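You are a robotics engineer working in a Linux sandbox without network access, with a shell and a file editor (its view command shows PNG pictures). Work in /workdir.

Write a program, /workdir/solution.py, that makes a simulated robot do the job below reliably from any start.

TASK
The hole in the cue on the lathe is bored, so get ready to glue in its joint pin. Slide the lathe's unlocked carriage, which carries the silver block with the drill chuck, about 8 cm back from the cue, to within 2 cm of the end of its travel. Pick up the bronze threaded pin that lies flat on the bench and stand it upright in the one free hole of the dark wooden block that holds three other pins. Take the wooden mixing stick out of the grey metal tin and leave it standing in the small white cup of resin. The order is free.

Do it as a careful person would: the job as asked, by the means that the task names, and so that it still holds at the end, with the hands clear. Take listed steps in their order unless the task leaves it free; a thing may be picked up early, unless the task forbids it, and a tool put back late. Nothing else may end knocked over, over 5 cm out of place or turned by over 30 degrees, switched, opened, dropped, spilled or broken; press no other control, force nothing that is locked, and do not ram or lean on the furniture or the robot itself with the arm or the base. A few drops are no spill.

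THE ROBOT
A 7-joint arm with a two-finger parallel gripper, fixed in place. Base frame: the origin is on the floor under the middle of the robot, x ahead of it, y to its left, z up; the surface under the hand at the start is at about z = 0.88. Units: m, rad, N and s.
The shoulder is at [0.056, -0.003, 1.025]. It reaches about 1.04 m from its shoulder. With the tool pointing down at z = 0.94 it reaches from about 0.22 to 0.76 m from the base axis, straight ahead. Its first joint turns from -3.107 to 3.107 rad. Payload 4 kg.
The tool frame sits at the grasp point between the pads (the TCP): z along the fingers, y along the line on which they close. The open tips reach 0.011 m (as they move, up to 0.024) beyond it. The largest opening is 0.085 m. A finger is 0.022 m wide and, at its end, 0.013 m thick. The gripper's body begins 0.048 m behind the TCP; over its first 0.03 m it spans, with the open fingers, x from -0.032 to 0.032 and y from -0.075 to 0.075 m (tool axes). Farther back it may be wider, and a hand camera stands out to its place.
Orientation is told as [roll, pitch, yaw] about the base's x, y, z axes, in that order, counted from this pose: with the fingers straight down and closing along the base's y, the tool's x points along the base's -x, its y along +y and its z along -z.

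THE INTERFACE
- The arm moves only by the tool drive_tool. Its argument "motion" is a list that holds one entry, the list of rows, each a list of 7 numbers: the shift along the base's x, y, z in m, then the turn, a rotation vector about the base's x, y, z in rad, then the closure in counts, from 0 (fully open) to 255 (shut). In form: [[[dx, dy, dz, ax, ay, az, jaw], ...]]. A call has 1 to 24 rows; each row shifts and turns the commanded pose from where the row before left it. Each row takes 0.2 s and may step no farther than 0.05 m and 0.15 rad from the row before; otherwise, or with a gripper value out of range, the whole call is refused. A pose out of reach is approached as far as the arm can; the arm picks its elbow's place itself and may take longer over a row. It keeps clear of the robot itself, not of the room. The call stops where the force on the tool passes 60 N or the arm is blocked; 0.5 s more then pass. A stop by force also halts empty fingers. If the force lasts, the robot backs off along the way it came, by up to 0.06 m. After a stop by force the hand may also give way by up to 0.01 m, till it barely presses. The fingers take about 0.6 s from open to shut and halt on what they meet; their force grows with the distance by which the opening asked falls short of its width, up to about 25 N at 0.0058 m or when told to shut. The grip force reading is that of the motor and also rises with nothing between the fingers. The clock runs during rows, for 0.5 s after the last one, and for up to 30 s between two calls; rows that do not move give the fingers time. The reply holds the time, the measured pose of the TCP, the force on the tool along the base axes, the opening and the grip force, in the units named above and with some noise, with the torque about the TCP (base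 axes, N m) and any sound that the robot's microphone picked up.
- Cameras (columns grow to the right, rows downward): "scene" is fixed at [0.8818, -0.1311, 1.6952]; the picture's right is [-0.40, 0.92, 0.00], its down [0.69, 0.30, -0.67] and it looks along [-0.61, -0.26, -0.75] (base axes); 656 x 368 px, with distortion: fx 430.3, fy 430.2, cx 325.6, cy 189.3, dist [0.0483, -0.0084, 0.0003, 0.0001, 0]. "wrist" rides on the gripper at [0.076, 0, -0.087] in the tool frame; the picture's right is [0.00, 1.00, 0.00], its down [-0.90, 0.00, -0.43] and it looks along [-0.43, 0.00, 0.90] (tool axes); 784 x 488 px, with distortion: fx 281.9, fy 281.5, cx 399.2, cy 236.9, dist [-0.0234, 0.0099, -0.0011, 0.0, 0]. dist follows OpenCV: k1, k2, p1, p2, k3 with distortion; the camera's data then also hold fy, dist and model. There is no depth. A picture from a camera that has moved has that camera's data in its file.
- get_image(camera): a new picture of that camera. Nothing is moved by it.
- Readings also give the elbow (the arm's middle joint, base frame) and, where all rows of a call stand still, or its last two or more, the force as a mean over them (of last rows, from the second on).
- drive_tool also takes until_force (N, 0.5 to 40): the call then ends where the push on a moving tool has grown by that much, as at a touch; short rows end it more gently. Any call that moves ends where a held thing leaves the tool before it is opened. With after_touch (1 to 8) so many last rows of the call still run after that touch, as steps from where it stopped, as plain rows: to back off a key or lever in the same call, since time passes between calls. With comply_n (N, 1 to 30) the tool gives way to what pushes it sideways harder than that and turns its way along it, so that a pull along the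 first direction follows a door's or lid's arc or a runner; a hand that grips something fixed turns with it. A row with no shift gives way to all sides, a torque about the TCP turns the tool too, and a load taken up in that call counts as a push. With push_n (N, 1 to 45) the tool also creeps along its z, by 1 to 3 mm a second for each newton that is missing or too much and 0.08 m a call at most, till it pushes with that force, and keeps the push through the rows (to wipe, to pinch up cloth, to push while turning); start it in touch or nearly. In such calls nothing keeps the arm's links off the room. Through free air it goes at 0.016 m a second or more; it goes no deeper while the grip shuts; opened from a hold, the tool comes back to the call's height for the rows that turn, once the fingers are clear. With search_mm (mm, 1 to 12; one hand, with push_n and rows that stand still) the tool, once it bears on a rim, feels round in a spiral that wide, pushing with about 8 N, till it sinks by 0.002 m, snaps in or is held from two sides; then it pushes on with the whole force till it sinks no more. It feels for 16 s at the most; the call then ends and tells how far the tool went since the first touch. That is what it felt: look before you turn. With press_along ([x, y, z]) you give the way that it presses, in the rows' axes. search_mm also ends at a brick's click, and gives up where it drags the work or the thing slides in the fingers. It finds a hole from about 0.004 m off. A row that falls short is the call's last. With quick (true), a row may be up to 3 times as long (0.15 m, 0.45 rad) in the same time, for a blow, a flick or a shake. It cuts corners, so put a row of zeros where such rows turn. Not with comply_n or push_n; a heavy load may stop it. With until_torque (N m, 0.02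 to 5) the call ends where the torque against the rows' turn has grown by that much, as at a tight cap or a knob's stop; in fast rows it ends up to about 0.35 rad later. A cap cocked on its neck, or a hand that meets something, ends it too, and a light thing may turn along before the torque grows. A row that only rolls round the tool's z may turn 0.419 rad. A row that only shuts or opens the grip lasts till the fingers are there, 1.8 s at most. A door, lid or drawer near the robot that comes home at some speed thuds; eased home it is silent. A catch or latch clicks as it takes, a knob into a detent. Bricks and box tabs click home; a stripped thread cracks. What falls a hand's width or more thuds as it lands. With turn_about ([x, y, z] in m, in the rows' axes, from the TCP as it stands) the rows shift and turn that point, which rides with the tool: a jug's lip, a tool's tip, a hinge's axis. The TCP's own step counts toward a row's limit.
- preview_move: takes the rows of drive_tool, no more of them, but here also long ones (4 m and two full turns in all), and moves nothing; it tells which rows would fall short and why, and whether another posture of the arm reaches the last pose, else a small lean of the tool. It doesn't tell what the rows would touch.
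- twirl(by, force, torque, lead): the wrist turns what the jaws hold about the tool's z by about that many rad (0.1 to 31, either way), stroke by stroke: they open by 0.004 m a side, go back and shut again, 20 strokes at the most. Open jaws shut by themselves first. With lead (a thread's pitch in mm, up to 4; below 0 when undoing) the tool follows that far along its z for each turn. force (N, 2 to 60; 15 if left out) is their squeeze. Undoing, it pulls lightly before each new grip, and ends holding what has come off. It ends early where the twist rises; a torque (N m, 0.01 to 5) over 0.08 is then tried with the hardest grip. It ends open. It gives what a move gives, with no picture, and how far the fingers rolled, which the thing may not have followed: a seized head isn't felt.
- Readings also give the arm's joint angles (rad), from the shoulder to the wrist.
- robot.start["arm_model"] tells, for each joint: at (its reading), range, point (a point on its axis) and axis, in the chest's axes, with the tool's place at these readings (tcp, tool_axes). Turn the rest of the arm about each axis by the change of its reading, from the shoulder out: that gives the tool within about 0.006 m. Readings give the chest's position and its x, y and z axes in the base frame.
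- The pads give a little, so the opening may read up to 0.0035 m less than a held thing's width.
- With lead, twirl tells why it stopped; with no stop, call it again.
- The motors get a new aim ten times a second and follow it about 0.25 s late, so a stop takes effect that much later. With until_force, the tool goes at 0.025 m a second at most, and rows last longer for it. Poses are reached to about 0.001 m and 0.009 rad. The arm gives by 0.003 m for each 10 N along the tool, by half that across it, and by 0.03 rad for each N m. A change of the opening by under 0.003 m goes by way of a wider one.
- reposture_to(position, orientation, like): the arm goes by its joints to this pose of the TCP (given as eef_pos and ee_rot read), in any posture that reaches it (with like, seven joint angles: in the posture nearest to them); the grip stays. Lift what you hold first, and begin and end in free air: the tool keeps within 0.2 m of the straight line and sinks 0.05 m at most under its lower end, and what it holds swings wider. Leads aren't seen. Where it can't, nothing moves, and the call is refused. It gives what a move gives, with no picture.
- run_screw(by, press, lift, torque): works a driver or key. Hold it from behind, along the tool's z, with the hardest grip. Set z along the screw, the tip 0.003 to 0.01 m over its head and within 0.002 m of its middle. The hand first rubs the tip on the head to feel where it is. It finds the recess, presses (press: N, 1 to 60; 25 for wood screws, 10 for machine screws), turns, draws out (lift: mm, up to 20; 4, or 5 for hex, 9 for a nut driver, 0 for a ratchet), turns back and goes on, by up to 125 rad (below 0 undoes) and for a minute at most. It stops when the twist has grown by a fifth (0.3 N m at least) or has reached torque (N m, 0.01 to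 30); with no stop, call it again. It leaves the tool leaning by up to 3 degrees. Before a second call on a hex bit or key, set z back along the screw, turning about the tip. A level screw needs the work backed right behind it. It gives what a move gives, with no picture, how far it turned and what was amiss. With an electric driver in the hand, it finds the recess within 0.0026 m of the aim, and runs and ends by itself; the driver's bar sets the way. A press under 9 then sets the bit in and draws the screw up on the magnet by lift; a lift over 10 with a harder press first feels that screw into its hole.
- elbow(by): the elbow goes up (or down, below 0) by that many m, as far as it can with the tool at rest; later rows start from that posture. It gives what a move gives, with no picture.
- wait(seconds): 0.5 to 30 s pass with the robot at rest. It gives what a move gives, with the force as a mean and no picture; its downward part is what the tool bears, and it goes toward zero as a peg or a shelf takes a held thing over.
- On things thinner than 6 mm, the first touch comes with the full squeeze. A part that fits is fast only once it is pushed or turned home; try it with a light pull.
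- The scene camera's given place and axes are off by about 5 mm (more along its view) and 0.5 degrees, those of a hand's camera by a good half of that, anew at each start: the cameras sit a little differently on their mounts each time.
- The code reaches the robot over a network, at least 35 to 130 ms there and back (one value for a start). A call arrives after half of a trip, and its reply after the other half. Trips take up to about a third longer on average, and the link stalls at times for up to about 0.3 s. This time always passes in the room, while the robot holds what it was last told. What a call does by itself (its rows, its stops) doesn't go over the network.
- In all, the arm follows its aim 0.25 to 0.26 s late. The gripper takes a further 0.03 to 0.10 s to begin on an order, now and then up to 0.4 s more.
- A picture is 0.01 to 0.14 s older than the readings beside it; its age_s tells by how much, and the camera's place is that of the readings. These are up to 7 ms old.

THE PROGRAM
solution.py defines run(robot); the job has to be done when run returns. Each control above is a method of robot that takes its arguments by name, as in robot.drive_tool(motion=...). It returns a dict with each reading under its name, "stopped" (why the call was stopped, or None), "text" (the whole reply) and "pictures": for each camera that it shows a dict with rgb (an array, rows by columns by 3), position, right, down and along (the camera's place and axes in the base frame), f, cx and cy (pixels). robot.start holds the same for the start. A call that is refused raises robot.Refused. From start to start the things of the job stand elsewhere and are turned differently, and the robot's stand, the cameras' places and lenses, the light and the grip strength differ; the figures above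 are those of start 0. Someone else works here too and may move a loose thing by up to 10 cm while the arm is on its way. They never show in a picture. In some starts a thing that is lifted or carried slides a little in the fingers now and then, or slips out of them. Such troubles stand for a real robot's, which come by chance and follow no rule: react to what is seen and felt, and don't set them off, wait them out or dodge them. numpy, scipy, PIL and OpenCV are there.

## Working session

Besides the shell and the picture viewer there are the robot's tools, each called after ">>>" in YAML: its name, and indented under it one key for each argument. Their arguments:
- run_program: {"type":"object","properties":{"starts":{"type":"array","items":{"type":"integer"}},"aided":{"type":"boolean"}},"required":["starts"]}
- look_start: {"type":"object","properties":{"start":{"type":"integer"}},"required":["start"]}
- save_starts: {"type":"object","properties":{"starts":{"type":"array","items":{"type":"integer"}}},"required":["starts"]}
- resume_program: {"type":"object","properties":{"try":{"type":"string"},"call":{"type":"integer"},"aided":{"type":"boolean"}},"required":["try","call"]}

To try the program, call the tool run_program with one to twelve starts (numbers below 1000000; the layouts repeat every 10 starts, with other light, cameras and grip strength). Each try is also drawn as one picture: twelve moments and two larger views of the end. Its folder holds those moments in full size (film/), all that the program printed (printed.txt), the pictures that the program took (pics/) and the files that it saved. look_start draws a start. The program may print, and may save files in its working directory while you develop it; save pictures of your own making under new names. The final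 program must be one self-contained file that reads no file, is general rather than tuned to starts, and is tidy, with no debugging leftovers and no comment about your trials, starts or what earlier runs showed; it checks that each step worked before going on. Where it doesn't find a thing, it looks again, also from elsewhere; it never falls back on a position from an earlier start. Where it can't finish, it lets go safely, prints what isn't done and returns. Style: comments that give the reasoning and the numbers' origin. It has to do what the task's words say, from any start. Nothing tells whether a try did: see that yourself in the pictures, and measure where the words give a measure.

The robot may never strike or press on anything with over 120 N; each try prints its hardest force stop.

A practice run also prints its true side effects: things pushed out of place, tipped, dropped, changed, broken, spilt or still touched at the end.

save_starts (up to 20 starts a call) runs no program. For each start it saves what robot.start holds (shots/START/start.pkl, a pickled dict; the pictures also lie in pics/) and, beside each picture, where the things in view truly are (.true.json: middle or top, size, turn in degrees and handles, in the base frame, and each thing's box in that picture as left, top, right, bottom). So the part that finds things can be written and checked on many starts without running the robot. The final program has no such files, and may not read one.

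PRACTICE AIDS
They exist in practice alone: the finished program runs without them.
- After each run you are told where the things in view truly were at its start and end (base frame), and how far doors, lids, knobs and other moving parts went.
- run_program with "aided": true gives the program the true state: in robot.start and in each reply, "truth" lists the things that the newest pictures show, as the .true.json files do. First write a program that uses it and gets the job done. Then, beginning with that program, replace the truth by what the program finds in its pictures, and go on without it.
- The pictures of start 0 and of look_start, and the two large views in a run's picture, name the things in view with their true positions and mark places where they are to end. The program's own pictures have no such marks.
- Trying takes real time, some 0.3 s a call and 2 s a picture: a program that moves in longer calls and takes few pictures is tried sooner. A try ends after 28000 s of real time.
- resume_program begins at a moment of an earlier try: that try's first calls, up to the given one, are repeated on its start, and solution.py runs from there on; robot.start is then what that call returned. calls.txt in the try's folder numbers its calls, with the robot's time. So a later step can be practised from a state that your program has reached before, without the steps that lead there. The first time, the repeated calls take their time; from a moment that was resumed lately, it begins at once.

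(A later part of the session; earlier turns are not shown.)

```bash
cd /workdir && sed -n 900,1344p solution.py
```

```text
    def find(self, kind):
        """The thing as it stands now, and close-ups of it."""
        for place in self.places(kind):
            find, views = self.find_near(kind, place)
            if find:
                return find, views
        raise Setback(f"the {kind.name} is not to be seen")

    def lost(self, kind, place):
        """A thing has left the fingers here, so the survey's leads to it are stale."""
        self.known[kind.name], self.leads[kind.name] = Find(place), []

    def note(self, kind, find, views):
        """Remembers a thing and the room that it takes."""
        self.known[kind.name] = find
        solids = self.space.solids
        if kind is BLOCK_KIND:
            # The lathe's bed, the carriage with its clamps, and the knob, chuck and headstock,
            # measured from the silver block. The bed is long enough for both ends of the travel.
            solids[kind.name] = [Solid(find.point(x), BENCH + top, half=half, yaw=find.yaw) for x, top, half in (
                (0.243, 0.12, (0.49, 0.135)), (0.1, 0.17, (0.24, 0.14)), (0.2, 0.225, (0.235, 0.06)))]
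        elif kind is RACK_KIND:
            self.hole, self.pins = read_rack(find, views)
            solids[kind.name] = [Solid(find.centre, find.centre[2], half=RACK_HALF, yaw=find.yaw)] + [
                Solid(find.point(x), find.centre[2] + PIN_RISE, PIN_RADIUS) for x in HOLE_PLACES
                if self.hole is None or apart(find.point(x), self.hole) > 0.01]
        elif kind in (CUP_KIND, TIN_KIND):
            solids[kind.name] = [Solid(find.centre, find.centre[2], POT_RADIUS)]
            stick = self.sticks[kind.name] = stick_in(find, views)
            points = [stick.point(z=z) for z in np.linspace(-0.03, 0.07, 6)] if stick else []
            solids[f"stick in the {kind.name}"] = [Solid(point, point[2] + 0.003, 0.008) for point in points]


# ------------------------------------------------------------------- the job

@dataclass
class Hold:
    """A rod in the fingers. It lies in their plane, with its foot away from the camera."""
    grip: np.ndarray              # the point of its axis between the pads, tool frame
    angle: float                  # against the fingers
    reach: float                  # from the grip to the foot
    length: float
    kind: Kind
    source: Pose = None           # where it was picked up

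    @property
    def direction(self):
        return np.array([-math.sin(self.angle), 0.0, math.cos(self.angle)])

    @property
    def foot(self):
        return self.grip + self.reach * self.direction

    @property
    def points(self):
        return self.foot - np.linspace(0, self.length, 12)[:, None] * self.direction

    def standing(self, place, yaw, lean=0.0):
        """The pose at which its foot is at the place and its top leans toward yaw."""
        return Pose.placing(self.foot, place, yaw, self.angle - lean)

    def as_seen(self, views):
        """The hold as the pictures show it, for a rod may turn and slide between the pads.

        The stick is seen so nearly end-on that a slide doesn't show; the touch-down finds that.
        """
        model, slide, sure = (HELD_PIN, 0.005, 0.9) if self.kind is PIN_KIND else (HELD_STICK, 0.0, 0.6)
        lever, along = self.reach - self.length / 2, self.direction
        spread = [[*(slide * along), 0, 0, 0],
                  [*(0.1 * lever * np.cross(ACROSS, along)), 0, 0.1, 0],     # a turn about the grip
                  [0, 0.0005, 0, 0, 0, 0], [0, 0, 0, 0.015, 0, 0]]           # what the pads give
        guess = Find(self.grip + lever * along, 0.0, math.pi - self.angle)
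        fit = refine(model, [view.of_hand() for view in views], guess, spread, 8, 2000)
        if fit.score < sure:
            return self
        foot, hold = fit.point(z=-self.length / 2), replace(self, angle=math.pi - fit.lean)
        reach = (foot - self.grip) @ hold.direction
        return replace(hold, reach=reach, grip=foot - reach * hold.direction)


EMPTY = 0.001                     # an opening under this holds nothing; the stick is 2 mm thick
PIN_REACHES = (0.045, 0.06)       # the first leaves the fingers 24 mm over the rack when the pin is home
# The pin has 0.85 mm of play a side, so taps 1.3 mm apart leave no gap for the hole to hide in.
TAPS = np.vstack([0.0013 * k * level(np.linspace(0, math.tau, max(1, 6 * k), endpoint=False)) for k in range(3)])
STICK_REACHES = (0.118, 0.09)     # the first is 22 mm from the top, far from the resin
# Left to itself in the cup the stick leans by 38 degrees. Let go any steeper, it falls
# over so fast that its foot rides up the wall. So it is set down all but resting.
STICK_LEAN, STICK_OFFSET = radians(35), 0.011


class Job:
    """Each step looks first, returns True if its work is done, and else does it."""

    def __init__(self, robot):
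        self.arm = Arm(robot)
        self.space = Space(self.arm)
        self.scout = Scout(self.arm, self.space)
        self.eye = self.scout.eye
        self.hold = None
        self.carriage_start = None
        self.end_stop_felt = False
        self.misses = 0               # tries at the hole that failed
        self.stick_taken = False

    # ---- holding rods

    def move(self, goal, **options):
        stopped = self.arm.line(goal, **options)
        if stopped:
            raise Setback(f"a move stopped: {stopped}")

    def set_hold(self, hold):
        self.hold = hold
        self.space.load = hold.points if hold else np.zeros((0, 3))

    def grasp(self, hold, width, name):
        self.arm.set_jaws(0.0)
        if not EMPTY < self.arm.width < width + 0.002:
            raise Setback(f"the fingers missed the {name}")
        self.set_hold(replace(hold, source=self.arm.pose))

    def check_hold(self):
        if self.arm.width < EMPTY:
            raise Setback("the fingers are empty")

    def let_go(self):
        """Opens by 3 mm a side first, so that the rod settles between the fingers."""
        width = self.arm.width
        self.arm.set_jaws(width + 0.006)
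        self.arm.set_jaws(width + 0.012)
        self.set_hold(None)
        self.arm.line(self.arm.pose.back(0.06))
        self.arm.set_jaws(OPEN)

    def pick_off_bench(self, kind, rod, size, reaches, slants, plan):
        """Picks up a rod that lies flat, with the fingers slanted so that it can be stood up.

        The first of the reaches and of the slants is the best; the others get round what stands near.
        """
        arm, (length, width) = self.arm, size
        options = []
        for slant, reach in itertools.product(np.radians(slants), reaches):
            # The rod runs just over the fingers' lowest corner, which rests on the bench.
            corner, downward = np.array([FINGER_HALF, 0, FINGER_TIP]), np.array([math.sin(slant), 0, math.cos(slant)])
            grip = corner - kind.height * downward
            hold = Hold(grip, math.pi / 2 - slant, reach, length, kind)
            later = plan(hold)[0] + abs(slant - radians(slants[0])) + (reach != reaches[0])
            for end in (0.0, math.pi):
                foot = rod.centre - length / 2 * level(rod.yaw + end)
                pick = Pose.placing(hold.foot, foot, rod.yaw + end, -slant)
                cost = sum(self.space.cost(pose, width + 0.015, low=True) for pose in (pick, pick.shifted(0.07 * UP)))
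                # The other pins stand with the domed end up; so will this one if the arm allows.
                options.append((cost + later + (end if kind is PIN_KIND else 0.0), pick, hold, foot))
        pick, hold, foot = cheapest(options, f"pick up the {kind.name}")
        self.space.travel(pick.shifted(0.06 * UP))
        now = refine(kind.outline, [self.eye.look()], rod, flat_spread(0.002, 2))
        _, aside, along = np.abs((now.centre - rod.centre) @ rod.axes)
        if now.score < 0.8 or aside > 0.003 or along > 0.008:     # it scores over 1.3, bare bench under 0.4
            raise Setback(f"the {kind.name} is no longer where it was")
        arm.set_jaws(width + 0.015)
        self.move(pick.shifted(0.012 * UP), step=0.005, until_force=4)
        arm.settle(pick.shifted(0.012 * UP))
        arm.line(pick.shifted(-0.004 * UP), step=0.002, until_force=2)
        if arm.pose.p[2] - pick.p[2] > 0.003:
            raise Setback(f"the fingers came down on something beside the {kind.name}")
        if kind is PIN_KIND:                  # the stick is so thin that the fingers have to brush the bench
            arm.line(arm.pose.shifted(0.001 * UP))
        self.grasp(hold, width, kind.name)
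        self.set_hold(replace(self.hold, grip=(foot - arm.pose.p) @ arm.axes * [1, 0, 1] - hold.reach * hold.direction))
        self.move(pick.shifted(0.06 * UP))
        self.check_hold()

    def last_look(self, poses):
        """Pictures of where the rod is to go, which also show how it lies in the fingers now.

        Between them the background changes, so that no line on the bench passes for the rod's end.
        """
        views = []
        for pose in poses:
            self.space.travel(pose)
            views.append(self.eye.look())
        self.check_hold()
        if self.arm.width > 0.005:            # a stick that has rolled over shows too little of itself
            self.set_hold(self.hold.as_seen(views))
        return views

    def put_back(self):
        """Lowers the rod to where it was picked up, until it touches, and lets it go."""
        arm, source = self.arm, self.hold.source
        try:
            self.space.travel(source.shifted(0.1 * UP))
        except Setback:                       # then it is set down where the hand is
            source = replace(arm.pose, p=at_height(arm.pose.p, BENCH))
        arm.line(source.shifted(-0.003 * UP), step=0.004, until_force=2)
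        self.let_go()

    # ---- the pin

    def plan_insertion(self, hold, yaws=np.radians(np.arange(0, 360, 10))):
        """The cost, the pose with the pin home, and the poses for a last look at pin and hole."""
        hole, options = self.scout.hole, []
        for yaw in yaws:
            home = hold.standing(hole - (HOLE_DEPTH - 0.001) * UP, yaw)
            # From behind and a little aside, the camera sees the hole past the held pin.
            hovers = [Pose.placing(hold.foot, hole + rise * UP - back * level(yaw + aside), yaw, radians(40))
                      for rise, back, aside in ((0.045, 0.11, -0.3), (0.035, 0.085, 0.3))]
            cost = self.space.cost(home, 0.021, low=True) + max(self.space.cost(hover, 0.01) for hover in hovers)
            options.append((cost, home, hovers))
        return min(options, key=lambda option: option[0])

    def stand_pin(self):
        scout = self.scout
        scout.find(RACK_KIND)
        if scout.hole is None:
            if self.hold or scout.pins < len(HOLE_PLACES):
                raise Setback("no free hole is to be seen")
            return True
        if not self.hold:
            pin, _ = scout.find(PIN_KIND)
            self.pick_off_bench(PIN_KIND, pin, (PIN_LENGTH, 2 * PIN_RADIUS), PIN_REACHES, (30, 25, 35, 40, 45),
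                                self.plan_insertion)
        self.insert_pin()
        return False

    def insert_pin(self):
        hole, work = self.scout.hole, "stand the pin in its hole"
        home, hovers = cheapest([self.plan_insertion(self.hold)], work)
        now = refine(HOLE, self.last_look(hovers), Find(hole), flat_spread(0.001), 5)
        if now.score < 0.8 or apart(now.centre, hole) > 0.003:
            raise Setback("the hole is no longer where it was")
        home, _ = cheapest([self.plan_insertion(self.hold, [home.yaw])], work)
        over = home.shifted((HOLE_DEPTH + 0.025) * UP)
        self.move(over)
        if not self.tap_in(home):
            self.misses += 1
            if self.misses % 2 == 0:          # a second look didn't help, so take a new grip
                self.move(over)
                self.put_back()
            raise Setback("the pin did not go in")
        self.let_go()

    def tap_in(self, home):
        """Taps round the aim until the pin sinks in; rubbing over the rim would drag the light rack along."""
        arm = self.arm

        def go_to(height, **options):
            return arm.line(replace(arm.pose, p=at_height(arm.pose.p, home.p[2] + height)), **options)

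        clear = HOLE_DEPTH + 0.006            # over home, with room for a pin that has slid
        for offset in TAPS:
            aim = home.shifted(offset + clear * UP)
            self.move(aim, step=0.004)
            arm.settle(aim, 0.0004)
            # The hole's floor is 7 mm over the bench, so only in the rack is there a touch.
            touched = arm.line(home.shifted(offset - 0.006 * UP), step=0.002, until_force=2)
            self.check_hold()
            if not touched:
                raise Setback("the pin block is no longer where it was")
            if 0.004 < arm.pose.p[2] - home.p[2] < HOLE_DEPTH - 0.005:     # it is in, but its thread rubs
                go_to(-0.003, step=0.002, until_force=8)
            height = arm.pose.p[2] - home.p[2]
            if height < HOLE_DEPTH / 2:       # from half way in, it drops home when let go
                return True
            clear = max(height, HOLE_DEPTH - 0.001) + 0.003
            go_to(clear)
        return False

    # ---- the carriage

    def slide_carriage(self):
        arm = self.arm
        block, _ = self.scout.find(BLOCK_KIND)
        ahead = level(block.yaw)
        # About 8 cm lie between it and the end, and it may stay 2 cm short.
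        if self.end_stop_felt and (self.carriage_start - block.centre) @ ahead > 0.065:
            return True
        options = []
        for tilt in np.radians([30, 35, 40, 45, 50, 55]):
            # The block's flanks are bare just under its top; from behind, the palm clears the knob.
            grip = Pose(block.centre - 0.009 * ahead - 0.007 * UP, block.yaw, tilt)
            cost = sum(self.space.cost(pose, OPEN, ignore=[BLOCK_KIND.name], low=True)
                       for pose in (grip, grip.back(0.08), grip.shifted(-0.09 * ahead)))
            options.append((cost + abs(tilt - radians(35)), grip))
        grip, = cheapest(options, "grip the carriage")
        self.space.travel(grip.back(0.08))
        arm.settle(grip.back(0.08), 0.001)
        self.move(grip, step=0.005, until_force=8)
        arm.settle(grip)
        arm.set_jaws(0.0)
        if abs(arm.width - 2 * BLOCK_HALF[1]) > 0.005:
            raise Setback("the fingers missed the silver block")
        # It slides with under 4 N. The hand gives way sideways and stops softly at the end.
        start = arm.pose
        self.end_stop_felt = bool(arm.line(start.shifted(-0.11 * ahead), step=0.005, comply_n=5, until_force=12))
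        arm.line(arm.pose.shifted(0.003 * ahead))
        self.scout.note(BLOCK_KIND, replace(block, centre=block.centre + ((arm.pose.p - start.p) @ ahead) * ahead), [])
        arm.set_jaws(OPEN)
        self.move(arm.pose.back(0.08))
        return False

    # ---- the stick

    def plan_placing(self, hold, yaws=np.radians(np.arange(0, 360, 15))):
        """The cost, the pose with the stick set down in the cup, and the poses for a last look."""
        cup, options = self.scout.known[CUP_KIND.name].centre, []
        for yaw in yaws:
            down = hold.standing(at_height(cup - STICK_OFFSET * level(yaw), BENCH + POT_FLOOR), yaw, STICK_LEAN)
            # With the fingers pointing at the cup, the camera sees all of its rim.
            hover = replace(down, p=cup).back((down.p[2] + 0.085 - cup[2]) / math.cos(down.tilt))
            hovers = [hover.shifted(-0.025 * level(yaw + 1)), hover]
            costs = [self.space.cost(pose, 0.024, ignore=[f"stick in the {CUP_KIND.name}"], low=True)
                     for pose in (down, *hovers)]
            options.append((costs[0] + max(costs[1:]) + 0.1 * abs(relative_yaw(down)), down, hovers))
        return min(options, key=lambda option: option[0])

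    def move_stick(self):
        scout = self.scout
        _, views = scout.find(CUP_KIND)
        if not self.hold:
            pot, stick = CUP_KIND, self.stick_taken and scout.sticks[CUP_KIND.name]
            if stick and stick.lean < radians(45):    # with its foot on the floor, 41 degrees at most
                return True
            if not stick:
                _, views = scout.find(TIN_KIND)
                pot, stick = TIN_KIND, scout.sticks[TIN_KIND.name]
            if stick:
                self.pick_from_pot(stick, views, f"stick in the {pot.name}")
            else:
                stick, _ = scout.find(STICK_KIND)
                self.pick_off_bench(STICK_KIND, stick, (STICK_LENGTH, STICK_WIDTH), STICK_REACHES, (15, 0, 30),
                                    self.plan_placing)
            self.stick_taken = True
        self.place_stick()
        return False

    def pick_from_pot(self, stick, views, name):
        """Takes the stick by its edges, so that it can be leant flat against the cup's rim."""
        arm, options = self.arm, []
        for angle in np.radians([20, 30, 40, 50, 55, 60, 70, 80]):
            hold = Hold(np.array([0.0, 0.0, 0.012]), angle, STICK_REACHES[0], STICK_LENGTH, STICK_KIND)
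            # At 42 degrees the camera would see the stick end-on.
            later = self.plan_placing(hold)[0] + 0.5 * abs(angle - radians(55)) + 0.3 * (angle < radians(45))
            for side in (1, -1):
                pick = self.stick_grip(stick, hold, side)
                cost = sum(self.space.cost(pose, 0.035, ignore=[name], low=True)
                           for pose in (pick, pick.back(0.07), pick.shifted(0.1 * UP)))
                options.append((cost + later, pick, hold, side))
        pick, hold, side = cheapest(options, "take the stick")
        self.space.travel(pick.back(0.07))
        view = self.eye.look()
        now = refine(STICK_TOP, views + [view], stick, STICK_SPREAD)
        if scores(STICK_TOP, [view], now.state[None])[0] < 0.8:      # it scores 1 or more, its background under 0.7
            raise Setback("the stick is no longer where it was")
        pick = self.stick_grip(now, hold, side)
        arm.set_jaws(0.035)
        self.move(pick, step=0.005, until_force=3)
        arm.settle(pick)
        self.grasp(hold, STICK_WIDTH, "stick")
        self.space.solids[name] = []
        self.move(pick.shifted(0.1 * UP))     # straight up it comes off the rim at once
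        self.check_hold()

    @staticmethod
    def stick_grip(stick, hold, side):
        """Closes square to the way that it leans, as its flat rests on the rim.

        That shows better than the flat itself, and a grip 10 degrees askew rolls the stick over.
        """
        return Pose.placing(hold.grip, stick.point(z=hold.reach - STICK_LENGTH / 2),
                            stick.yaw + (side < 0) * math.pi, hold.angle - side * stick.lean)

    def place_stick(self):
        arm, cup, work = self.arm, self.scout.known[CUP_KIND.name], "stand the stick in the cup"
        down, hovers = cheapest([self.plan_placing(self.hold)], work)
        now = refine(CUP, self.last_look(hovers), cup, flat_spread(0.001), 5)
        if now.score < 0.6 or apart(now.centre, cup.centre) > 0.003:
            raise Setback("the cup is no longer where it was")
        down, _ = cheapest([self.plan_placing(self.hold, [down.yaw])], work)
        # The last stretch runs along the stick, so its foot lands right even if it has slid in the fingers.
        stretch = 0.018 * down.axes @ self.hold.direction
        entry = down.shifted(-stretch)
        self.move(entry.shifted(0.065 * UP))
        arm.settle(entry.shifted(0.065 * UP))
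        if arm.line(entry, step=0.002, until_force=1.5):
            raise Setback("the stick met something before the cup's floor")
        arm.settle(entry)
        touched = arm.line(down.shifted(stretch), step=0.002, until_force=1.2)
        self.check_hold()
        if not touched:
            self.set_hold(replace(self.hold, reach=self.hold.reach - 0.018))
            raise Setback("the stick did not reach the cup's floor")
        arm.line(arm.pose.shifted(0.001 * UP))
        self.let_go()

    # ---- the whole

    def look_round(self):
        """Finds where things stand, and the lathe for certain, since the arm has to keep clear of it."""
        scout = self.scout
        scout.go_home()
        scout.survey()
        scout.presume(BLOCK_KIND)
        self.carriage_start = scout.find(BLOCK_KIND)[0].centre
        scout.presume(RACK_KIND, CUP_KIND, TIN_KIND)
        return True

    def recover(self):
        """Brings the hand back into free air, with its rod if it still has one."""
        arm = self.arm
        if self.hold and arm.width < EMPTY:
            self.scout.lost(self.hold.kind, arm.pose.p + arm.axes @ self.hold.points.mean(0))
            self.set_hold(None)
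        if not self.hold:
            arm.set_jaws(min(arm.width + 0.015, OPEN))
        if arm.pose.p[2] < BENCH + 0.25:
            arm.line(arm.pose.shifted(0.07 * UP))
        if not self.hold:
            arm.set_jaws(OPEN)

    def carry_out(self, step):
        """Repeats the step until it sees its work done. Returns why it is not, or None."""
        trouble = None
        for _ in range(8):
            try:
                if self.arm.twisted:
                    self.scout.go_home()
                if step():
                    return None
                trouble = "it did not hold"
            except (Setback, self.arm.robot.Refused) as setback:
                trouble = str(setback)
                self.recover()
        if self.hold:
            self.put_back()
        return trouble


def run(robot):
    job = Job(robot)
    unseen = job.carry_out(job.look_round)
    for work, step in (("the pin in its hole", job.stand_pin),
                       ("the carriage slid back", job.slide_carriage),
                       ("the stick in the resin", job.move_stick)):
        trouble = unseen or job.carry_out(step)
        print(f"Not done: {work} ({trouble})." if trouble else f"Done: {work}.")
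```

>>> run_program:
  starts: [11110,22221,33332,44443,55554,66665,77776,88887,99998,12349]
  aided: false

```text
start 11110: the program ran to its end; ended at 320 s after 161 calls; force stops 0; side effects: none; picture: runs/030_start11110/film.png
truly, at the start (base frame, m): lathe carriage middle [0.668, -0.419, 0.966], slid to 0.08 (shut 0.0, open 0.11); bronze joint pin middle [-0.01, -0.388, 0.885], turned 0.0 degrees; free hole of the pin block top [0.189, -0.41, 0.887], turned -90.0 degrees; wooden mixing stick middle [0.28, -0.632, 0.953], turned 0.0 degrees; mixing cup middle [0.211, -0.504, 0.905], turned -130.0 degrees; brass joint pin middle [0.163, -0.41, 0.926], turned -90.0 degrees; steel joint pin middle [0.137, -0.41, 0.926], turned -90.0 degrees; steel joint pin middle [0.111, -0.41, 0.926], turned -90.0 degrees; drilled pin block middle [0.15, -0.41, 0.894], turned -90.0 degrees; clamp jaw middle [0.554, -0.422, 1.02], turned to -0.3 degrees (shut -25.0, open 20.0); spring clamp middle [0.554, -0.422, 0.995], turned -163.0 degrees; readout unit button middle [0.575, -0.401, 1.017], slid to -0.0 (shut 0.0, open 0.002); tin of mixing sticks middle [0.28, -0.61, 0.915], turned -90.0 degrees; clamp jaw middle [0.558, -0.506, 1.012], turned to -0.9 degrees (shut -23.0, open 20.0); cork sanding block middle [0.12, -0.59, 0.893], turned -15.0 degrees; three-wing lock knob middle [0.634, -0.434, 1.091], turned to 0.0 degrees (shut 0.0, open 120.0)
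truly, at the end (base frame, m): lathe carriage middle [0.589, -0.419, 0.966], slid to 0.0006 (shut 0.0, open 0.11); bronze joint pin middle [0.188, -0.411, 0.926], turned -50.0 degrees; free hole of the pin block top [0.189, -0.41, 0.887], turned -90.0 degrees; wooden mixing stick middle [0.217, -0.532, 0.94], turned 13.0 degrees; mixing cup middle [0.21, -0.504, 0.905], turned -130.0 degrees; steel joint pin middle [0.111, -0.41, 0.926], turned -90.0 degrees; steel joint pin middle [0.137, -0.41, 0.926], turned -90.0 degrees; brass joint pin middle [0.163, -0.41, 0.926], turned -90.0 degrees; drilled pin block middle [0.15, -0.41, 0.894], turned -90.0 degrees; cork sanding block middle [0.12, -0.59, 0.893], turned -15.0 degrees; felt buffing pad middle [-0.01, -0.58, 0.902], turned -90.0 degrees; tin of mixing sticks middle [0.28, -0.61, 0.915], turned -90.0 degrees; wax tin lid middle [-0.11, -0.69, 0.905], turned -90.0 degrees; tin of cue wax middle [-0.11, -0.69, 0.892], turned -90.0 degrees; clamp jaw middle [0.474, -0.422, 1.02], turned to -0.3 degrees (shut -25.0, open 20.0); clamp jaw middle [0.479, -0.506, 1.012], turned to -0.9 degrees (shut -23.0, open 20.0)
truly, parts that move: lathe carriage slides from 0 (shut) to 110 (open) mm: 80 at the start, 0.1 to 80 on the way, 0.6 at the end; clamp jaw turns from -25 (shut) to 20 (open) degrees: -0.3 at the start, -0.3 to -0.2 on the way, -0.2 at the end; readout unit button slides from 0 (shut) to 2 (open) mm: -0 at the start, -0 to -0 on the way, -0 at the end; clamp jaw turns from -23 (shut) to 20 (open) degrees: -0.9 at the start, -0.9 to -0.9 on the way, -0.9 at the end; three-wing lock knob turns from 0 (shut) to 120 (open) degrees: 0 at the start, 0 to 0 on the way, 0 at the end; carriage thumbscrew turns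 from 0 (shut) to 120 (open) degrees: 90 at the start, 90 to 90 on the way, 90 at the end; cross slide slides from 0 (shut) to 8 (open) mm: -0 at the start, -0 to -0 on the way, -0 at the end; cross feed wheel turns from 0 (shut) to 1440 (open) degrees: -0 at the start, -0 to -0 on the way, -0 at the end
Done: the pin in its hole.
Done: the carriage slid back.
Done: the stick in the resin.

start 22221: the program ran to its end; ended at 328 s after 186 calls; force stops 0; side effects: none; picture: runs/030_start22221/film.png
truly, at the start (base frame, m): lathe carriage middle [0.556, 0.106, 0.966], slid to 0.08 (shut 0.0, open 0.11); bronze joint pin middle [0.055, -0.352, 0.885], turned 45.0 degrees; free hole of the pin block top [0.212, -0.227, 0.887], turned -45.0 degrees; wooden mixing stick middle [0.433, -0.32, 0.953], turned 45.0 degrees; mixing cup middle [-0.002, -0.431, 0.905], turned 140.0 degrees; steel joint pin middle [0.156, -0.282, 0.926], turned -45.0 degrees; steel joint pin middle [0.175, -0.264, 0.926], turned -45.0 degrees; brass joint pin middle [0.193, -0.245, 0.926], turned -45.0 degrees; drilled pin block middle [0.184, -0.254, 0.894], turned -45.0 degrees; felt buffing pad middle [0.191, -0.488, 0.902], turned -45.0 degrees; cork sanding block middle [0.29, -0.403, 0.893], turned 30.0 degrees; tin of mixing sticks middle [0.417, -0.304, 0.915], turned -45.0 degrees; wax tin lid middle [0.198, -0.636, 0.905], turned -45.0 degrees; tin of cue wax middle [0.198, -0.636, 0.892], turned -45.0 degrees; paper towel middle [0.064, -0.717, 0.886]
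truly, at the end (base frame, m): lathe carriage middle [0.5, 0.05, 0.966], slid to 0.0005 (shut 0.0, open 0.11); bronze joint pin middle [0.211, -0.227, 0.926], turned -89.0 degrees; free hole of the pin block top [0.211, -0.227, 0.887], turned -45.0 degrees; wooden mixing stick middle [-0.009, -0.46, 0.94], turned -14.0 degrees; mixing cup middle [-0.002, -0.431, 0.905], turned 140.0 degrees; steel joint pin middle [0.156, -0.282, 0.926], turned -45.0 degrees; steel joint pin middle [0.175, -0.264, 0.926], turned -45.0 degrees; brass joint pin middle [0.193, -0.245, 0.926], turned -45.0 degrees; drilled pin block middle [0.184, -0.255, 0.894], turned -45.0 degrees; felt buffing pad middle [0.191, -0.488, 0.902], turned -45.0 degrees; cork sanding block middle [0.29, -0.403, 0.893], turned 30.0 degrees; wax tin lid middle [0.198, -0.636, 0.905], turned -45.0 degrees; paper towel middle [0.064, -0.717, 0.886]; tin of cue wax middle [0.198, -0.636, 0.892], turned -45.0 degrees
truly, parts that move: lathe carriage slides from 0 (shut) to 110 (open) mm: 80 at the start, 0 to 80.1 on the way, 0.5 at the end; chest catch turns from 0 (shut) to 80 (open) degrees: 0 at the start, 0 to 0 on the way, 0 at the end; clamp jaw turns from -23 (shut) to 20 (open) degrees: -0.9 at the start, -0.9 to -0.9 on the way, -0.9 at the end; clamp jaw turns from -25 (shut) to 20 (open) degrees: -0.3 at the start, -0.3 to -0.2 on the way, -0.2 at the end; clamp jaw turns from -23 (shut) to 20 (open) degrees: -0.9 at the start, -0.9 to -0.9 on the way, -0.9 at the end; three-wing lock knob turns from 0 (shut) to 120 (open) degrees: 0 at the start, 0 to 0 on the way, 0 at the end; cross slide slides from 0 (shut) to 8 (open) mm: -0 at the start, -0 to -0 on the way, -0 at the end; readout unit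 button slides from 0 (shut) to 2 (open) mm: -0 at the start, -0 to -0 on the way, -0 at the end
Done: the pin in its hole.
Done: the carriage slid back.
Done: the stick in the resin.

start 33332: the program ran to its end; ended at 317 s after 158 calls; force stops 0; side effects: none; picture: runs/030_start33332/film.png
truly, at the start (base frame, m): lathe carriage middle [0.419, 0.568, 0.966], slid to 0.08 (shut 0.0, open 0.11); bronze joint pin middle [0.388, -0.11, 0.885], turned 90.0 degrees; free hole of the pin block top [0.41, 0.089, 0.887], turned 0.0 degrees; wooden mixing stick middle [0.632, 0.18, 0.953], turned 90.0 degrees; mixing cup middle [0.283, -0.112, 0.905], turned 170.0 degrees; readout unit button middle [0.401, 0.475, 1.017], slid to -0.0 (shut 0.0, open 0.002); clamp jaw middle [0.422, 0.454, 1.02], turned to -0.3 degrees (shut -25.0, open 20.0); readout zero button middle [0.41, 0.475, 1.017], slid to -0.0 (shut 0.0, open 0.002); cross feed wheel middle [0.29, 0.546, 0.96], turned to -0.0 degrees (shut 0.0, open 1440.0); carriage thumbscrew middle [0.375, 0.545, 1.024], turned to 90.0 degrees (shut 0.0, open 120.0); spring clamp middle [0.422, 0.454, 0.995], turned -73.0 degrees; three-wing lock knob middle [0.434, 0.534, 1.091], turned to 0.0 degrees (shut 0.0, open 120.0); cross slide middle [0.426, 0.538, 1.032], slid to -0.0 (shut 0.0, open 0.008); carriage feed wheel middle [0.29, 0.634, 0.96], turned to 576.0 degrees (shut 0.0, open 792.0); drill chuck middle [0.435, 0.596, 1.056], slid to 0.0 (shut 0.0, open 0.04); clamp jaw middle [0.506, 0.458, 1.012], turned to -0.9 degrees (shut -23.0, open 20.0)
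truly, at the end (base frame, m): lathe carriage middle [0.419, 0.488, 0.966], slid to 0.0003 (shut 0.0, open 0.11); bronze joint pin middle [0.41, 0.089, 0.926], turned 40.0 degrees; free hole of the pin block top [0.41, 0.089, 0.887], turned 0.0 degrees; wooden mixing stick middle [0.268, -0.138, 0.94], turned -30.0 degrees; mixing cup middle [0.283, -0.112, 0.905], turned 171.0 degrees; steel joint pin middle [0.41, 0.011, 0.926], turned 0.0 degrees; steel joint pin middle [0.41, 0.037, 0.926], turned 0.0 degrees; brass joint pin middle [0.41, 0.063, 0.926], turned 0.0 degrees; drilled pin block middle [0.41, 0.05, 0.894], turned 0.0 degrees; felt buffing pad middle [0.58, -0.11, 0.902], turned 0.0 degrees
truly, parts that move: lathe carriage slides from 0 (shut) to 110 (open) mm: 80 at the start, 0 to 80 on the way, 0.3 at the end; readout unit button slides from 0 (shut) to 2 (open) mm: -0 at the start, -0 to -0 on the way, -0 at the end; clamp jaw turns from -25 (shut) to 20 (open) degrees: -0.3 at the start, -0.3 to -0.2 on the way, -0.2 at the end; readout zero button slides from 0 (shut) to 2 (open) mm: -0 at the start, -0 to -0 on the way, -0 at the end; cross feed wheel turns from 0 (shut) to 1440 (open) degrees: -0 at the start, -0 to -0 on the way, -0 at the end; carriage thumbscrew turns from 0 (shut) to 120 (open) degrees: 90 at the start, 90 to 90 on the way, 90 at the end; three-wing lock knob turns from 0 (shut) to 120 (open) degrees: 0 at the start, 0 to 0 on the way, 0 at the end; cross slide slides from 0 (shut) to 8 (open) mm: -0 at the start, -0 to -0 on the way, -0 at the end
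Done: the pin in its hole.
Done: the carriage slid back.
Done: the stick in the resin.

start 44443: the program ran to its end; ended at 306 s after 158 calls; force stops 0; side effects: none; picture: runs/030_start44443/film.png
truly, at the start (base frame, m): lathe carriage middle [0.768, 0.177, 0.966], slid to 0.08 (shut 0.0, open 0.11); bronze joint pin middle [0.267, -0.281, 0.885], turned 45.0 degrees; free hole of the pin block top [0.424, -0.156, 0.887], turned -45.0 degrees; wooden mixing stick middle [0.645, -0.249, 0.953], turned 45.0 degrees; mixing cup middle [0.218, -0.363, 0.905], turned -9.0 degrees; steel joint pin middle [0.387, -0.193, 0.926], turned -45.0 degrees; steel joint pin middle [0.368, -0.211, 0.926], turned -45.0 degrees; brass joint pin middle [0.405, -0.174, 0.926], turned -45.0 degrees; drilled pin block middle [0.396, -0.184, 0.894], turned -45.0 degrees; cork sanding block middle [0.502, -0.332, 0.893], turned 30.0 degrees; felt buffing pad middle [0.403, -0.417, 0.902], turned -45.0 degrees; tin of mixing sticks middle [0.629, -0.233, 0.915], turned -45.0 degrees; wax tin lid middle [0.41, -0.566, 0.905], turned -45.0 degrees; tin of cue wax middle [0.41, -0.566, 0.892], turned -45.0 degrees
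truly, at the end (base frame, m): lathe carriage middle [0.712, 0.12, 0.966], slid to 0.0001 (shut 0.0, open 0.11); bronze joint pin middle [0.424, -0.157, 0.926], turned -10.0 degrees; free hole of the pin block top [0.424, -0.156, 0.887], turned -45.0 degrees; wooden mixing stick middle [0.239, -0.384, 0.94], turned 46.0 degrees; mixing cup middle [0.218, -0.363, 0.905], turned -8.0 degrees; steel joint pin middle [0.369, -0.211, 0.926], turned -45.0 degrees; felt buffing pad middle [0.403, -0.417, 0.902], turned -45.0 degrees; steel joint pin middle [0.387, -0.193, 0.926], turned -45.0 degrees; brass joint pin middle [0.405, -0.175, 0.926], turned -45.0 degrees; drilled pin block middle [0.396, -0.184, 0.894], turned -45.0 degrees; paper towel middle [0.277, -0.646, 0.886]; wax tin lid middle [0.41, -0.566, 0.905], turned -45.0 degrees; tin of cue wax middle [0.41, -0.566, 0.892], turned -45.0 degrees; cork sanding block middle [0.502, -0.332, 0.893], turned 30.0 degrees
truly, parts that move: lathe carriage slides from 0 (shut) to 110 (open) mm: 80 at the start, 0 to 80 on the way, 0.1 at the end; clamp jaw turns from -25 (shut) to 20 (open) degrees: -0.3 at the start, -0.3 to -0.2 on the way, -0.2 at the end; clamp jaw turns from -23 (shut) to 20 (open) degrees: -0.9 at the start, -0.9 to -0.9 on the way, -0.9 at the end; three-wing lock knob turns from 0 (shut) to 120 (open) degrees: 0 at the start, 0 to 0 on the way, 0 at the end; carriage thumbscrew turns from 0 (shut) to 120 (open) degrees: 90 at the start, 90 to 90 on the way, 90 at the end; cross slide slides from 0 (shut) to 8 (open) mm: -0 at the start, -0 to -0 on the way, -0 at the end; readout on-off button slides from 0 (shut) to 2 (open) mm: -0 at the start, -0 to -0 on the way, -0 at the end; cross feed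 wheel turns from 0 (shut) to 1440 (open) degrees: -0 at the start, -0 to -0 on the way, -0 at the end
Done: the pin in its hole.
Done: the carriage slid back.
Done: the stick in the resin.

start 55554: the program ran to its end; ended at 330 s after 168 calls; force stops 0; side effects: none; picture: runs/030_start55554/film.png
truly, at the start (base frame, m): lathe carriage middle [0.768, 0.177, 0.966], slid to 0.08 (shut 0.0, open 0.11); bronze joint pin middle [0.267, -0.281, 0.885], turned 45.0 degrees; free hole of the pin block top [0.424, -0.156, 0.887], turned -45.0 degrees; wooden mixing stick middle [0.645, -0.249, 0.953], turned 45.0 degrees; mixing cup middle [0.356, -0.334, 0.905], turned -175.0 degrees; steel joint pin middle [0.368, -0.211, 0.926], turned -45.0 degrees; steel joint pin middle [0.387, -0.193, 0.926], turned -45.0 degrees; brass joint pin middle [0.405, -0.174, 0.926], turned -45.0 degrees; drilled pin block middle [0.396, -0.184, 0.894], turned -45.0 degrees; felt buffing pad middle [0.403, -0.417, 0.902], turned -45.0 degrees; cork sanding block middle [0.502, -0.332, 0.893], turned 30.0 degrees; wax tin lid middle [0.41, -0.566, 0.905], turned -45.0 degrees; tin of mixing sticks middle [0.629, -0.233, 0.915], turned -45.0 degrees; tin of cue wax middle [0.41, -0.566, 0.892], turned -45.0 degrees
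truly, at the end (base frame, m): lathe carriage middle [0.712, 0.12, 0.966], slid to 0.0002 (shut 0.0, open 0.11); bronze joint pin middle [0.423, -0.156, 0.926], turned -1.0 degrees; free hole of the pin block top [0.424, -0.156, 0.887], turned -45.0 degrees; wooden mixing stick middle [0.381, -0.349, 0.94], turned 61.0 degrees; mixing cup middle [0.356, -0.334, 0.905], turned -175.0 degrees; steel joint pin middle [0.368, -0.211, 0.926], turned -45.0 degrees; felt buffing pad middle [0.403, -0.417, 0.902], turned -45.0 degrees; steel joint pin middle [0.387, -0.193, 0.926], turned -45.0 degrees; brass joint pin middle [0.405, -0.174, 0.926], turned -45.0 degrees; drilled pin block middle [0.396, -0.184, 0.894], turned -45.0 degrees; cork sanding block middle [0.502, -0.332, 0.893], turned 30.0 degrees; wax tin lid middle [0.41, -0.566, 0.905], turned -45.0 degrees; tin of cue wax middle [0.41, -0.566, 0.892], turned -45.0 degrees; paper towel middle [0.277, -0.646, 0.886]; tin of mixing sticks middle [0.629, -0.233, 0.915], turned -45.0 degrees
truly, parts that move: lathe carriage slides from 0 (shut) to 110 (open) mm: 80 at the start, 0 to 80 on the way, 0.2 at the end; clamp jaw turns from -25 (shut) to 20 (open) degrees: -0.3 at the start, -0.3 to -0.2 on the way, -0.2 at the end; clamp jaw turns from -23 (shut) to 20 (open) degrees: -0.9 at the start, -0.9 to -0.9 on the way, -0.9 at the end; three-wing lock knob turns from 0 (shut) to 120 (open) degrees: 0 at the start, 0 to 0 on the way, 0 at the end; carriage thumbscrew turns from 0 (shut) to 120 (open) degrees: 90 at the start, 90 to 90 on the way, 90 at the end; cross slide slides from 0 (shut) to 8 (open) mm: -0 at the start, -0 to -0 on the way, -0 at the end; readout zero button slides from 0 (shut) to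 2 (open) mm: -0 at the start, -0 to -0 on the way, -0 at the end; readout on-off button slides from 0 (shut) to 2 (open) mm: -0 at the start, -0 to -0 on the way, -0 at the end
Done: the pin in its hole.
Done: the carriage slid back.
Done: the stick in the resin.

start 66665: the program ran to its end; ended at 312 s after 162 calls; force stops 0; side effects: none; picture: runs/030_start66665/film.png
truly, at the start (base frame, m): lathe carriage middle [0.556, 0.106, 0.966], slid to 0.08 (shut 0.0, open 0.11); bronze joint pin middle [0.055, -0.352, 0.885], turned 45.0 degrees; free hole of the pin block top [0.212, -0.227, 0.887], turned -45.0 degrees; wooden mixing stick middle [0.433, -0.32, 0.953], turned 45.0 degrees; mixing cup middle [0.058, -0.273, 0.905], turned -40.0 degrees; steel joint pin middle [0.156, -0.282, 0.926], turned -45.0 degrees; steel joint pin middle [0.175, -0.264, 0.926], turned -45.0 degrees; brass joint pin middle [0.193, -0.245, 0.926], turned -45.0 degrees; drilled pin block middle [0.184, -0.254, 0.894], turned -45.0 degrees; felt buffing pad middle [0.191, -0.488, 0.902], turned -45.0 degrees; cork sanding block middle [0.29, -0.403, 0.893], turned 30.0 degrees; tin of mixing sticks middle [0.417, -0.304, 0.915], turned -45.0 degrees; wax tin lid middle [0.198, -0.636, 0.905], turned -45.0 degrees; tin of cue wax middle [0.198, -0.636, 0.892], turned -45.0 degrees; paper towel middle [0.064, -0.717, 0.886]
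truly, at the end (base frame, m): lathe carriage middle [0.5, 0.05, 0.966], slid to 0.0007 (shut 0.0, open 0.11); bronze joint pin middle [0.212, -0.227, 0.926], turned -90.0 degrees; free hole of the pin block top [0.212, -0.227, 0.887], turned -45.0 degrees; wooden mixing stick middle [0.091, -0.274, 0.94], turned 88.0 degrees; mixing cup middle [0.062, -0.273, 0.905], turned -42.0 degrees; steel joint pin middle [0.156, -0.282, 0.926], turned -45.0 degrees; steel joint pin middle [0.175, -0.264, 0.926], turned -45.0 degrees; brass joint pin middle [0.193, -0.245, 0.926], turned -45.0 degrees; drilled pin block middle [0.184, -0.255, 0.894], turned -45.0 degrees; felt buffing pad middle [0.191, -0.488, 0.902], turned -45.0 degrees; cork sanding block middle [0.29, -0.403, 0.893], turned 30.0 degrees
truly, parts that move: lathe carriage slides from 0 (shut) to 110 (open) mm: 80 at the start, 0 to 80 on the way, 0.7 at the end; chest catch turns from 0 (shut) to 80 (open) degrees: 0 at the start, 0 to 0 on the way, 0 at the end; clamp jaw turns from -23 (shut) to 20 (open) degrees: -0.9 at the start, -0.9 to -0.9 on the way, -0.9 at the end; clamp jaw turns from -25 (shut) to 20 (open) degrees: -0.3 at the start, -0.3 to -0.2 on the way, -0.2 at the end; three-wing lock knob turns from 0 (shut) to 120 (open) degrees: 0 at the start, 0 to 0 on the way, 0 at the end; cross slide slides from 0 (shut) to 8 (open) mm: -0 at the start, -0 to -0 on the way, -0 at the end; carriage thumbscrew turns from 0 (shut) to 120 (open) degrees: 90 at the start, 90 to 90 on the way, 90 at the end; drill chuck slides from 0 (shut) to 40 (open) mm: 0 at the start, 0 to 0 on the way, 0 at the end
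Done: the pin in its hole.
Done: the carriage slid back.
Done: the stick in the resin.

start 77776: the program ran to its end; ended at 320 s after 181 calls; force stops 0; side effects: none; picture: runs/030_start77776/film.png
truly, at the start (base frame, m): lathe carriage middle [0.469, 0.718, 0.966], slid to 0.08 (shut 0.0, open 0.11); bronze joint pin middle [0.438, 0.04, 0.885], turned 90.0 degrees; free hole of the pin block top [0.46, 0.239, 0.887], turned 0.0 degrees; wooden mixing stick middle [0.682, 0.33, 0.953], turned 90.0 degrees; mixing cup middle [0.332, 0.009, 0.905], turned 0.0 degrees; brass joint pin middle [0.46, 0.213, 0.926], turned 0.0 degrees; steel joint pin middle [0.46, 0.187, 0.926], turned 0.0 degrees; steel joint pin middle [0.46, 0.161, 0.926], turned 0.0 degrees; drilled pin block middle [0.46, 0.2, 0.894], turned 0.0 degrees; clamp jaw middle [0.472, 0.604, 1.02], turned to -0.3 degrees (shut -25.0, open 20.0); readout on-off button middle [0.442, 0.625, 1.017], slid to -0.0 (shut 0.0, open 0.002); spring clamp middle [0.472, 0.604, 0.995], turned -73.0 degrees; readout unit button middle [0.451, 0.625, 1.017], slid to -0.0 (shut 0.0, open 0.002); readout zero button middle [0.46, 0.625, 1.017], slid to -0.0 (shut 0.0, open 0.002); clamp jaw middle [0.556, 0.608, 1.012], turned to -0.9 degrees (shut -23.0, open 20.0); tin of mixing sticks middle [0.66, 0.33, 0.915], turned 0.0 degrees
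truly, at the end (base frame, m): lathe carriage middle [0.469, 0.639, 0.966], slid to 0.0005 (shut 0.0, open 0.11); bronze joint pin middle [0.46, 0.239, 0.926], turned 40.0 degrees; free hole of the pin block top [0.46, 0.239, 0.887], turned 0.0 degrees; wooden mixing stick middle [0.332, 0.038, 0.94], turned 179.0 degrees; mixing cup middle [0.332, 0.009, 0.905], turned 1.0 degrees; steel joint pin middle [0.46, 0.161, 0.926], turned 0.0 degrees; steel joint pin middle [0.46, 0.187, 0.926], turned 0.0 degrees; brass joint pin middle [0.46, 0.213, 0.926], turned 0.0 degrees; drilled pin block middle [0.46, 0.2, 0.894], turned 0.0 degrees; felt buffing pad middle [0.63, 0.04, 0.902], turned 0.0 degrees; cork sanding block middle [0.64, 0.17, 0.893], turned 75.0 degrees; paper towel middle [0.702, -0.211, 0.886]
truly, parts that move: lathe carriage slides from 0 (shut) to 110 (open) mm: 80 at the start, 0 to 80 on the way, 0.5 at the end; clamp jaw turns from -25 (shut) to 20 (open) degrees: -0.3 at the start, -0.3 to -0.2 on the way, -0.2 at the end; readout on-off button slides from 0 (shut) to 2 (open) mm: -0 at the start, -0 to -0 on the way, -0 at the end; readout unit button slides from 0 (shut) to 2 (open) mm: -0 at the start, -0 to -0 on the way, -0 at the end; readout zero button slides from 0 (shut) to 2 (open) mm: -0 at the start, -0 to -0 on the way, -0 at the end; clamp jaw turns from -23 (shut) to 20 (open) degrees: -0.9 at the start, -0.9 to -0.9 on the way, -0.9 at the end; three-wing lock knob turns from 0 (shut) to 120 (open) degrees: 0 at the start, 0 to 0 on the way, 0 at the end; clamp jaw turns from -25 (shut) to 20 (open) degrees: -0.3 at the start, -0.3 to -0.3 on the way, -0.3 at the end
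Done: the pin in its hole.
Done: the carriage slid back.
Done: the stick in the resin.

start 88887: the program ran to its end; ended at 325 s after 188 calls; force stops 0; side effects: none; picture: runs/030_start88887/film.png
truly, at the start (base frame, m): lathe carriage middle [0.768, 0.176, 0.966], slid to 0.08 (shut 0.0, open 0.11); bronze joint pin middle [0.267, -0.281, 0.885], turned 45.0 degrees; free hole of the pin block top [0.424, -0.156, 0.887], turned -45.0 degrees; wooden mixing stick middle [0.645, -0.249, 0.953], turned 45.0 degrees; mixing cup middle [0.499, -0.177, 0.905], turned 49.0 degrees; clamp jaw middle [0.69, 0.093, 1.02], turned to -0.3 degrees (shut -25.0, open 20.0); spring clamp middle [0.69, 0.093, 0.995], turned -118.0 degrees; cross feed wheel middle [0.662, 0.252, 0.96], turned to -0.0 degrees (shut 0.0, open 1440.0); carriage thumbscrew middle [0.721, 0.19, 1.024], turned to 90.0 degrees (shut 0.0, open 120.0); three-wing lock knob middle [0.755, 0.142, 1.091], turned to 0.0 degrees (shut 0.0, open 120.0); brass joint pin middle [0.405, -0.175, 0.926], turned -45.0 degrees; steel joint pin middle [0.387, -0.193, 0.926], turned -45.0 degrees; cross slide middle [0.752, 0.15, 1.032], slid to -0.0 (shut 0.0, open 0.008)
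truly, at the end (base frame, m): lathe carriage middle [0.712, 0.12, 0.966], slid to 0.0001 (shut 0.0, open 0.11); bronze joint pin middle [0.422, -0.157, 0.926], turned 0.0 degrees; free hole of the pin block top [0.423, -0.157, 0.887], turned -45.0 degrees; wooden mixing stick middle [0.526, -0.186, 0.94], turned 72.0 degrees; mixing cup middle [0.498, -0.177, 0.905], turned 49.0 degrees; steel joint pin middle [0.386, -0.193, 0.926], turned -45.0 degrees; steel joint pin middle [0.368, -0.212, 0.926], turned -45.0 degrees; brass joint pin middle [0.405, -0.175, 0.926], turned -45.0 degrees; drilled pin block middle [0.396, -0.184, 0.894], turned -45.0 degrees; cork sanding block middle [0.502, -0.332, 0.893], turned 30.0 degrees; felt buffing pad middle [0.403, -0.417, 0.902], turned -45.0 degrees; tin of mixing sticks middle [0.629, -0.233, 0.915], turned -45.0 degrees; clamp jaw middle [0.634, 0.037, 1.02], turned to -0.3 degrees (shut -25.0, open 20.0); clamp jaw middle [0.696, -0.019, 1.012], turned to -0.9 degrees (shut -23.0, open 20.0); wax tin lid middle [0.41, -0.566, 0.905], turned -45.0 degrees; tin of cue wax middle [0.41, -0.566, 0.892], turned -45.0 degrees
truly, parts that move: lathe carriage slides from 0 (shut) to 110 (open) mm: 80 at the start, 0 to 80 on the way, 0.1 at the end; clamp jaw turns from -25 (shut) to 20 (open) degrees: -0.3 at the start, -0.3 to -0.3 on the way, -0.3 at the end; cross feed wheel turns from 0 (shut) to 1440 (open) degrees: -0 at the start, -0 to -0 on the way, -0 at the end; carriage thumbscrew turns from 0 (shut) to 120 (open) degrees: 90 at the start, 90 to 90 on the way, 90 at the end; three-wing lock knob turns from 0 (shut) to 120 (open) degrees: 0 at the start, 0 to 0 on the way, 0 at the end; cross slide slides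 from 0 (shut) to 8 (open) mm: -0 at the start, -0 to -0 on the way, -0 at the end; clamp jaw turns from -25 (shut) to 20 (open) degrees: -0.3 at the start, -0.3 to -0.2 on the way, -0.2 at the end; clamp jaw turns from -23 (shut) to 20 (open) degrees: -0.9 at the start, -0.9 to -0.9 on the way, -0.9 at the end
Done: the pin in its hole.
Done: the carriage slid back.
Done: the stick in the resin.

start 99998: the program ran to its end; ended at 325 s after 176 calls; force stops 0; side effects: none; picture: runs/030_start99998/film.png
truly, at the start (base frame, m): lathe carriage middle [0.419, 0.568, 0.966], slid to 0.08 (shut 0.0, open 0.11); bronze joint pin middle [0.388, -0.11, 0.885], turned 90.0 degrees; free hole of the pin block top [0.41, 0.089, 0.887], turned 0.0 degrees; wooden mixing stick middle [0.632, 0.18, 0.953], turned 90.0 degrees; mixing cup middle [0.306, -0.005, 0.905], turned -140.0 degrees; brass joint pin middle [0.41, 0.063, 0.926], turned 0.0 degrees; steel joint pin middle [0.41, 0.037, 0.926], turned 0.0 degrees; steel joint pin middle [0.41, 0.011, 0.926], turned 0.0 degrees; drilled pin block middle [0.41, 0.05, 0.894], turned 0.0 degrees; clamp jaw middle [0.422, 0.454, 1.02], turned to -0.3 degrees (shut -25.0, open 20.0); spring clamp middle [0.422, 0.454, 0.995], turned -73.0 degrees; tin of mixing sticks middle [0.61, 0.18, 0.915], turned 0.0 degrees; clamp jaw middle [0.506, 0.458, 1.012], turned to -0.9 degrees (shut -23.0, open 20.0); readout zero button middle [0.41, 0.475, 1.017], slid to -0.0 (shut 0.0, open 0.002); readout unit button middle [0.401, 0.475, 1.017], slid to -0.0 (shut 0.0, open 0.002); readout on-off button middle [0.392, 0.475, 1.017], slid to -0.0 (shut 0.0, open 0.002)
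truly, at the end (base frame, m): lathe carriage middle [0.419, 0.488, 0.966], slid to 0.0004 (shut 0.0, open 0.11); bronze joint pin middle [0.411, 0.089, 0.926], turned 38.0 degrees; free hole of the pin block top [0.41, 0.089, 0.887], turned 0.0 degrees; wooden mixing stick middle [0.306, 0.026, 0.94], turned -180.0 degrees; mixing cup middle [0.306, -0.004, 0.905], turned -140.0 degrees; steel joint pin middle [0.41, 0.011, 0.926], turned 0.0 degrees; steel joint pin middle [0.41, 0.037, 0.926], turned 0.0 degrees; brass joint pin middle [0.41, 0.063, 0.926], turned 0.0 degrees; drilled pin block middle [0.41, 0.05, 0.894], turned 0.0 degrees; felt buffing pad middle [0.58, -0.11, 0.902], turned 0.0 degrees; cork sanding block middle [0.59, 0.02, 0.893], turned 75.0 degrees
truly, parts that move: lathe carriage slides from 0 (shut) to 110 (open) mm: 80 at the start, 0 to 80 on the way, 0.4 at the end; clamp jaw turns from -25 (shut) to 20 (open) degrees: -0.3 at the start, -0.3 to -0.2 on the way, -0.2 at the end; clamp jaw turns from -23 (shut) to 20 (open) degrees: -0.9 at the start, -0.9 to -0.9 on the way, -0.9 at the end; readout zero button slides from 0 (shut) to 2 (open) mm: -0 at the start, -0 to -0 on the way, -0 at the end; readout unit button slides from 0 (shut) to 2 (open) mm: -0 at the start, -0 to -0 on the way, -0 at the end; readout on-off button slides from 0 (shut) to 2 (open) mm: -0 at the start, -0 to -0 on the way, -0 at the end; chest catch turns from 0 (shut) to 80 (open) degrees: 0 at the start, 0 to 0 on the way, 0 at the end; three-wing lock knob turns from 0 (shut) to 120 (open) degrees: 0 at the start, 0 to 0 on the way, 0 at the end
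Done: the pin in its hole.
Done: the carriage slid back.
Done: the stick in the resin.

start 12349: the program ran to its end; ended at 305 s after 161 calls; force stops 0; side effects: none; picture: runs/030_start12349/film.png
truly, at the start (base frame, m): lathe carriage middle [0.519, 0.668, 0.966], slid to 0.08 (shut 0.0, open 0.11); bronze joint pin middle [0.488, -0.01, 0.885], turned 90.0 degrees; free hole of the pin block top [0.51, 0.189, 0.887], turned 0.0 degrees; wooden mixing stick middle [0.732, 0.28, 0.953], turned 90.0 degrees; mixing cup middle [0.397, -0.07, 0.905], turned 34.0 degrees; steel joint pin middle [0.51, 0.111, 0.926], turned 0.0 degrees; steel joint pin middle [0.51, 0.137, 0.926], turned 0.0 degrees; brass joint pin middle [0.51, 0.163, 0.926], turned 0.0 degrees; drilled pin block middle [0.51, 0.15, 0.894], turned 0.0 degrees; felt buffing pad middle [0.68, -0.01, 0.902], turned 0.0 degrees
truly, at the end (base frame, m): lathe carriage middle [0.519, 0.589, 0.966], slid to 0.0007 (shut 0.0, open 0.11); bronze joint pin middle [0.512, 0.188, 0.926], turned 40.0 degrees; free hole of the pin block top [0.511, 0.189, 0.887], turned -1.0 degrees; wooden mixing stick middle [0.417, -0.048, 0.94], turned 139.0 degrees; mixing cup middle [0.397, -0.07, 0.905], turned 34.0 degrees; steel joint pin middle [0.51, 0.111, 0.926], turned -1.0 degrees; steel joint pin middle [0.511, 0.137, 0.926], turned -1.0 degrees; brass joint pin middle [0.511, 0.163, 0.926], turned -1.0 degrees; drilled pin block middle [0.511, 0.15, 0.894], turned -1.0 degrees; felt buffing pad middle [0.68, -0.01, 0.902], turned 0.0 degrees
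truly, parts that move: lathe carriage slides from 0 (shut) to 110 (open) mm: 80 at the start, 0 to 80 on the way, 0.7 at the end; clamp jaw turns from -25 (shut) to 20 (open) degrees: -0.3 at the start, -0.3 to -0.3 on the way, -0.3 at the end; clamp jaw turns from -25 (shut) to 20 (open) degrees: -0.3 at the start, -0.3 to -0.3 on the way, -0.3 at the end; three-wing lock knob turns from 0 (shut) to 120 (open) degrees: 0 at the start, 0 to 0 on the way, 0 at the end; clamp jaw turns from -23 (shut) to 20 (open) degrees: -0.9 at the start, -0.9 to -0.9 on the way, -0.9 at the end; carriage thumbscrew turns from 0 (shut) to 120 (open) degrees: 90 at the start, 90 to 90 on the way, 90 at the end; cross slide slides from 0 (shut) to 8 (open) mm: -0 at the start, -0 to -0 on the way, -0 at the end; cross feed wheel turns from 0 (shut) to 1440 (open) degrees: -0 at the start, -0.1 to -0 on the way, -0.1 at the end
Done: the pin in its hole.
Done: the carriage slid back.
Done: the stick in the resin.
```

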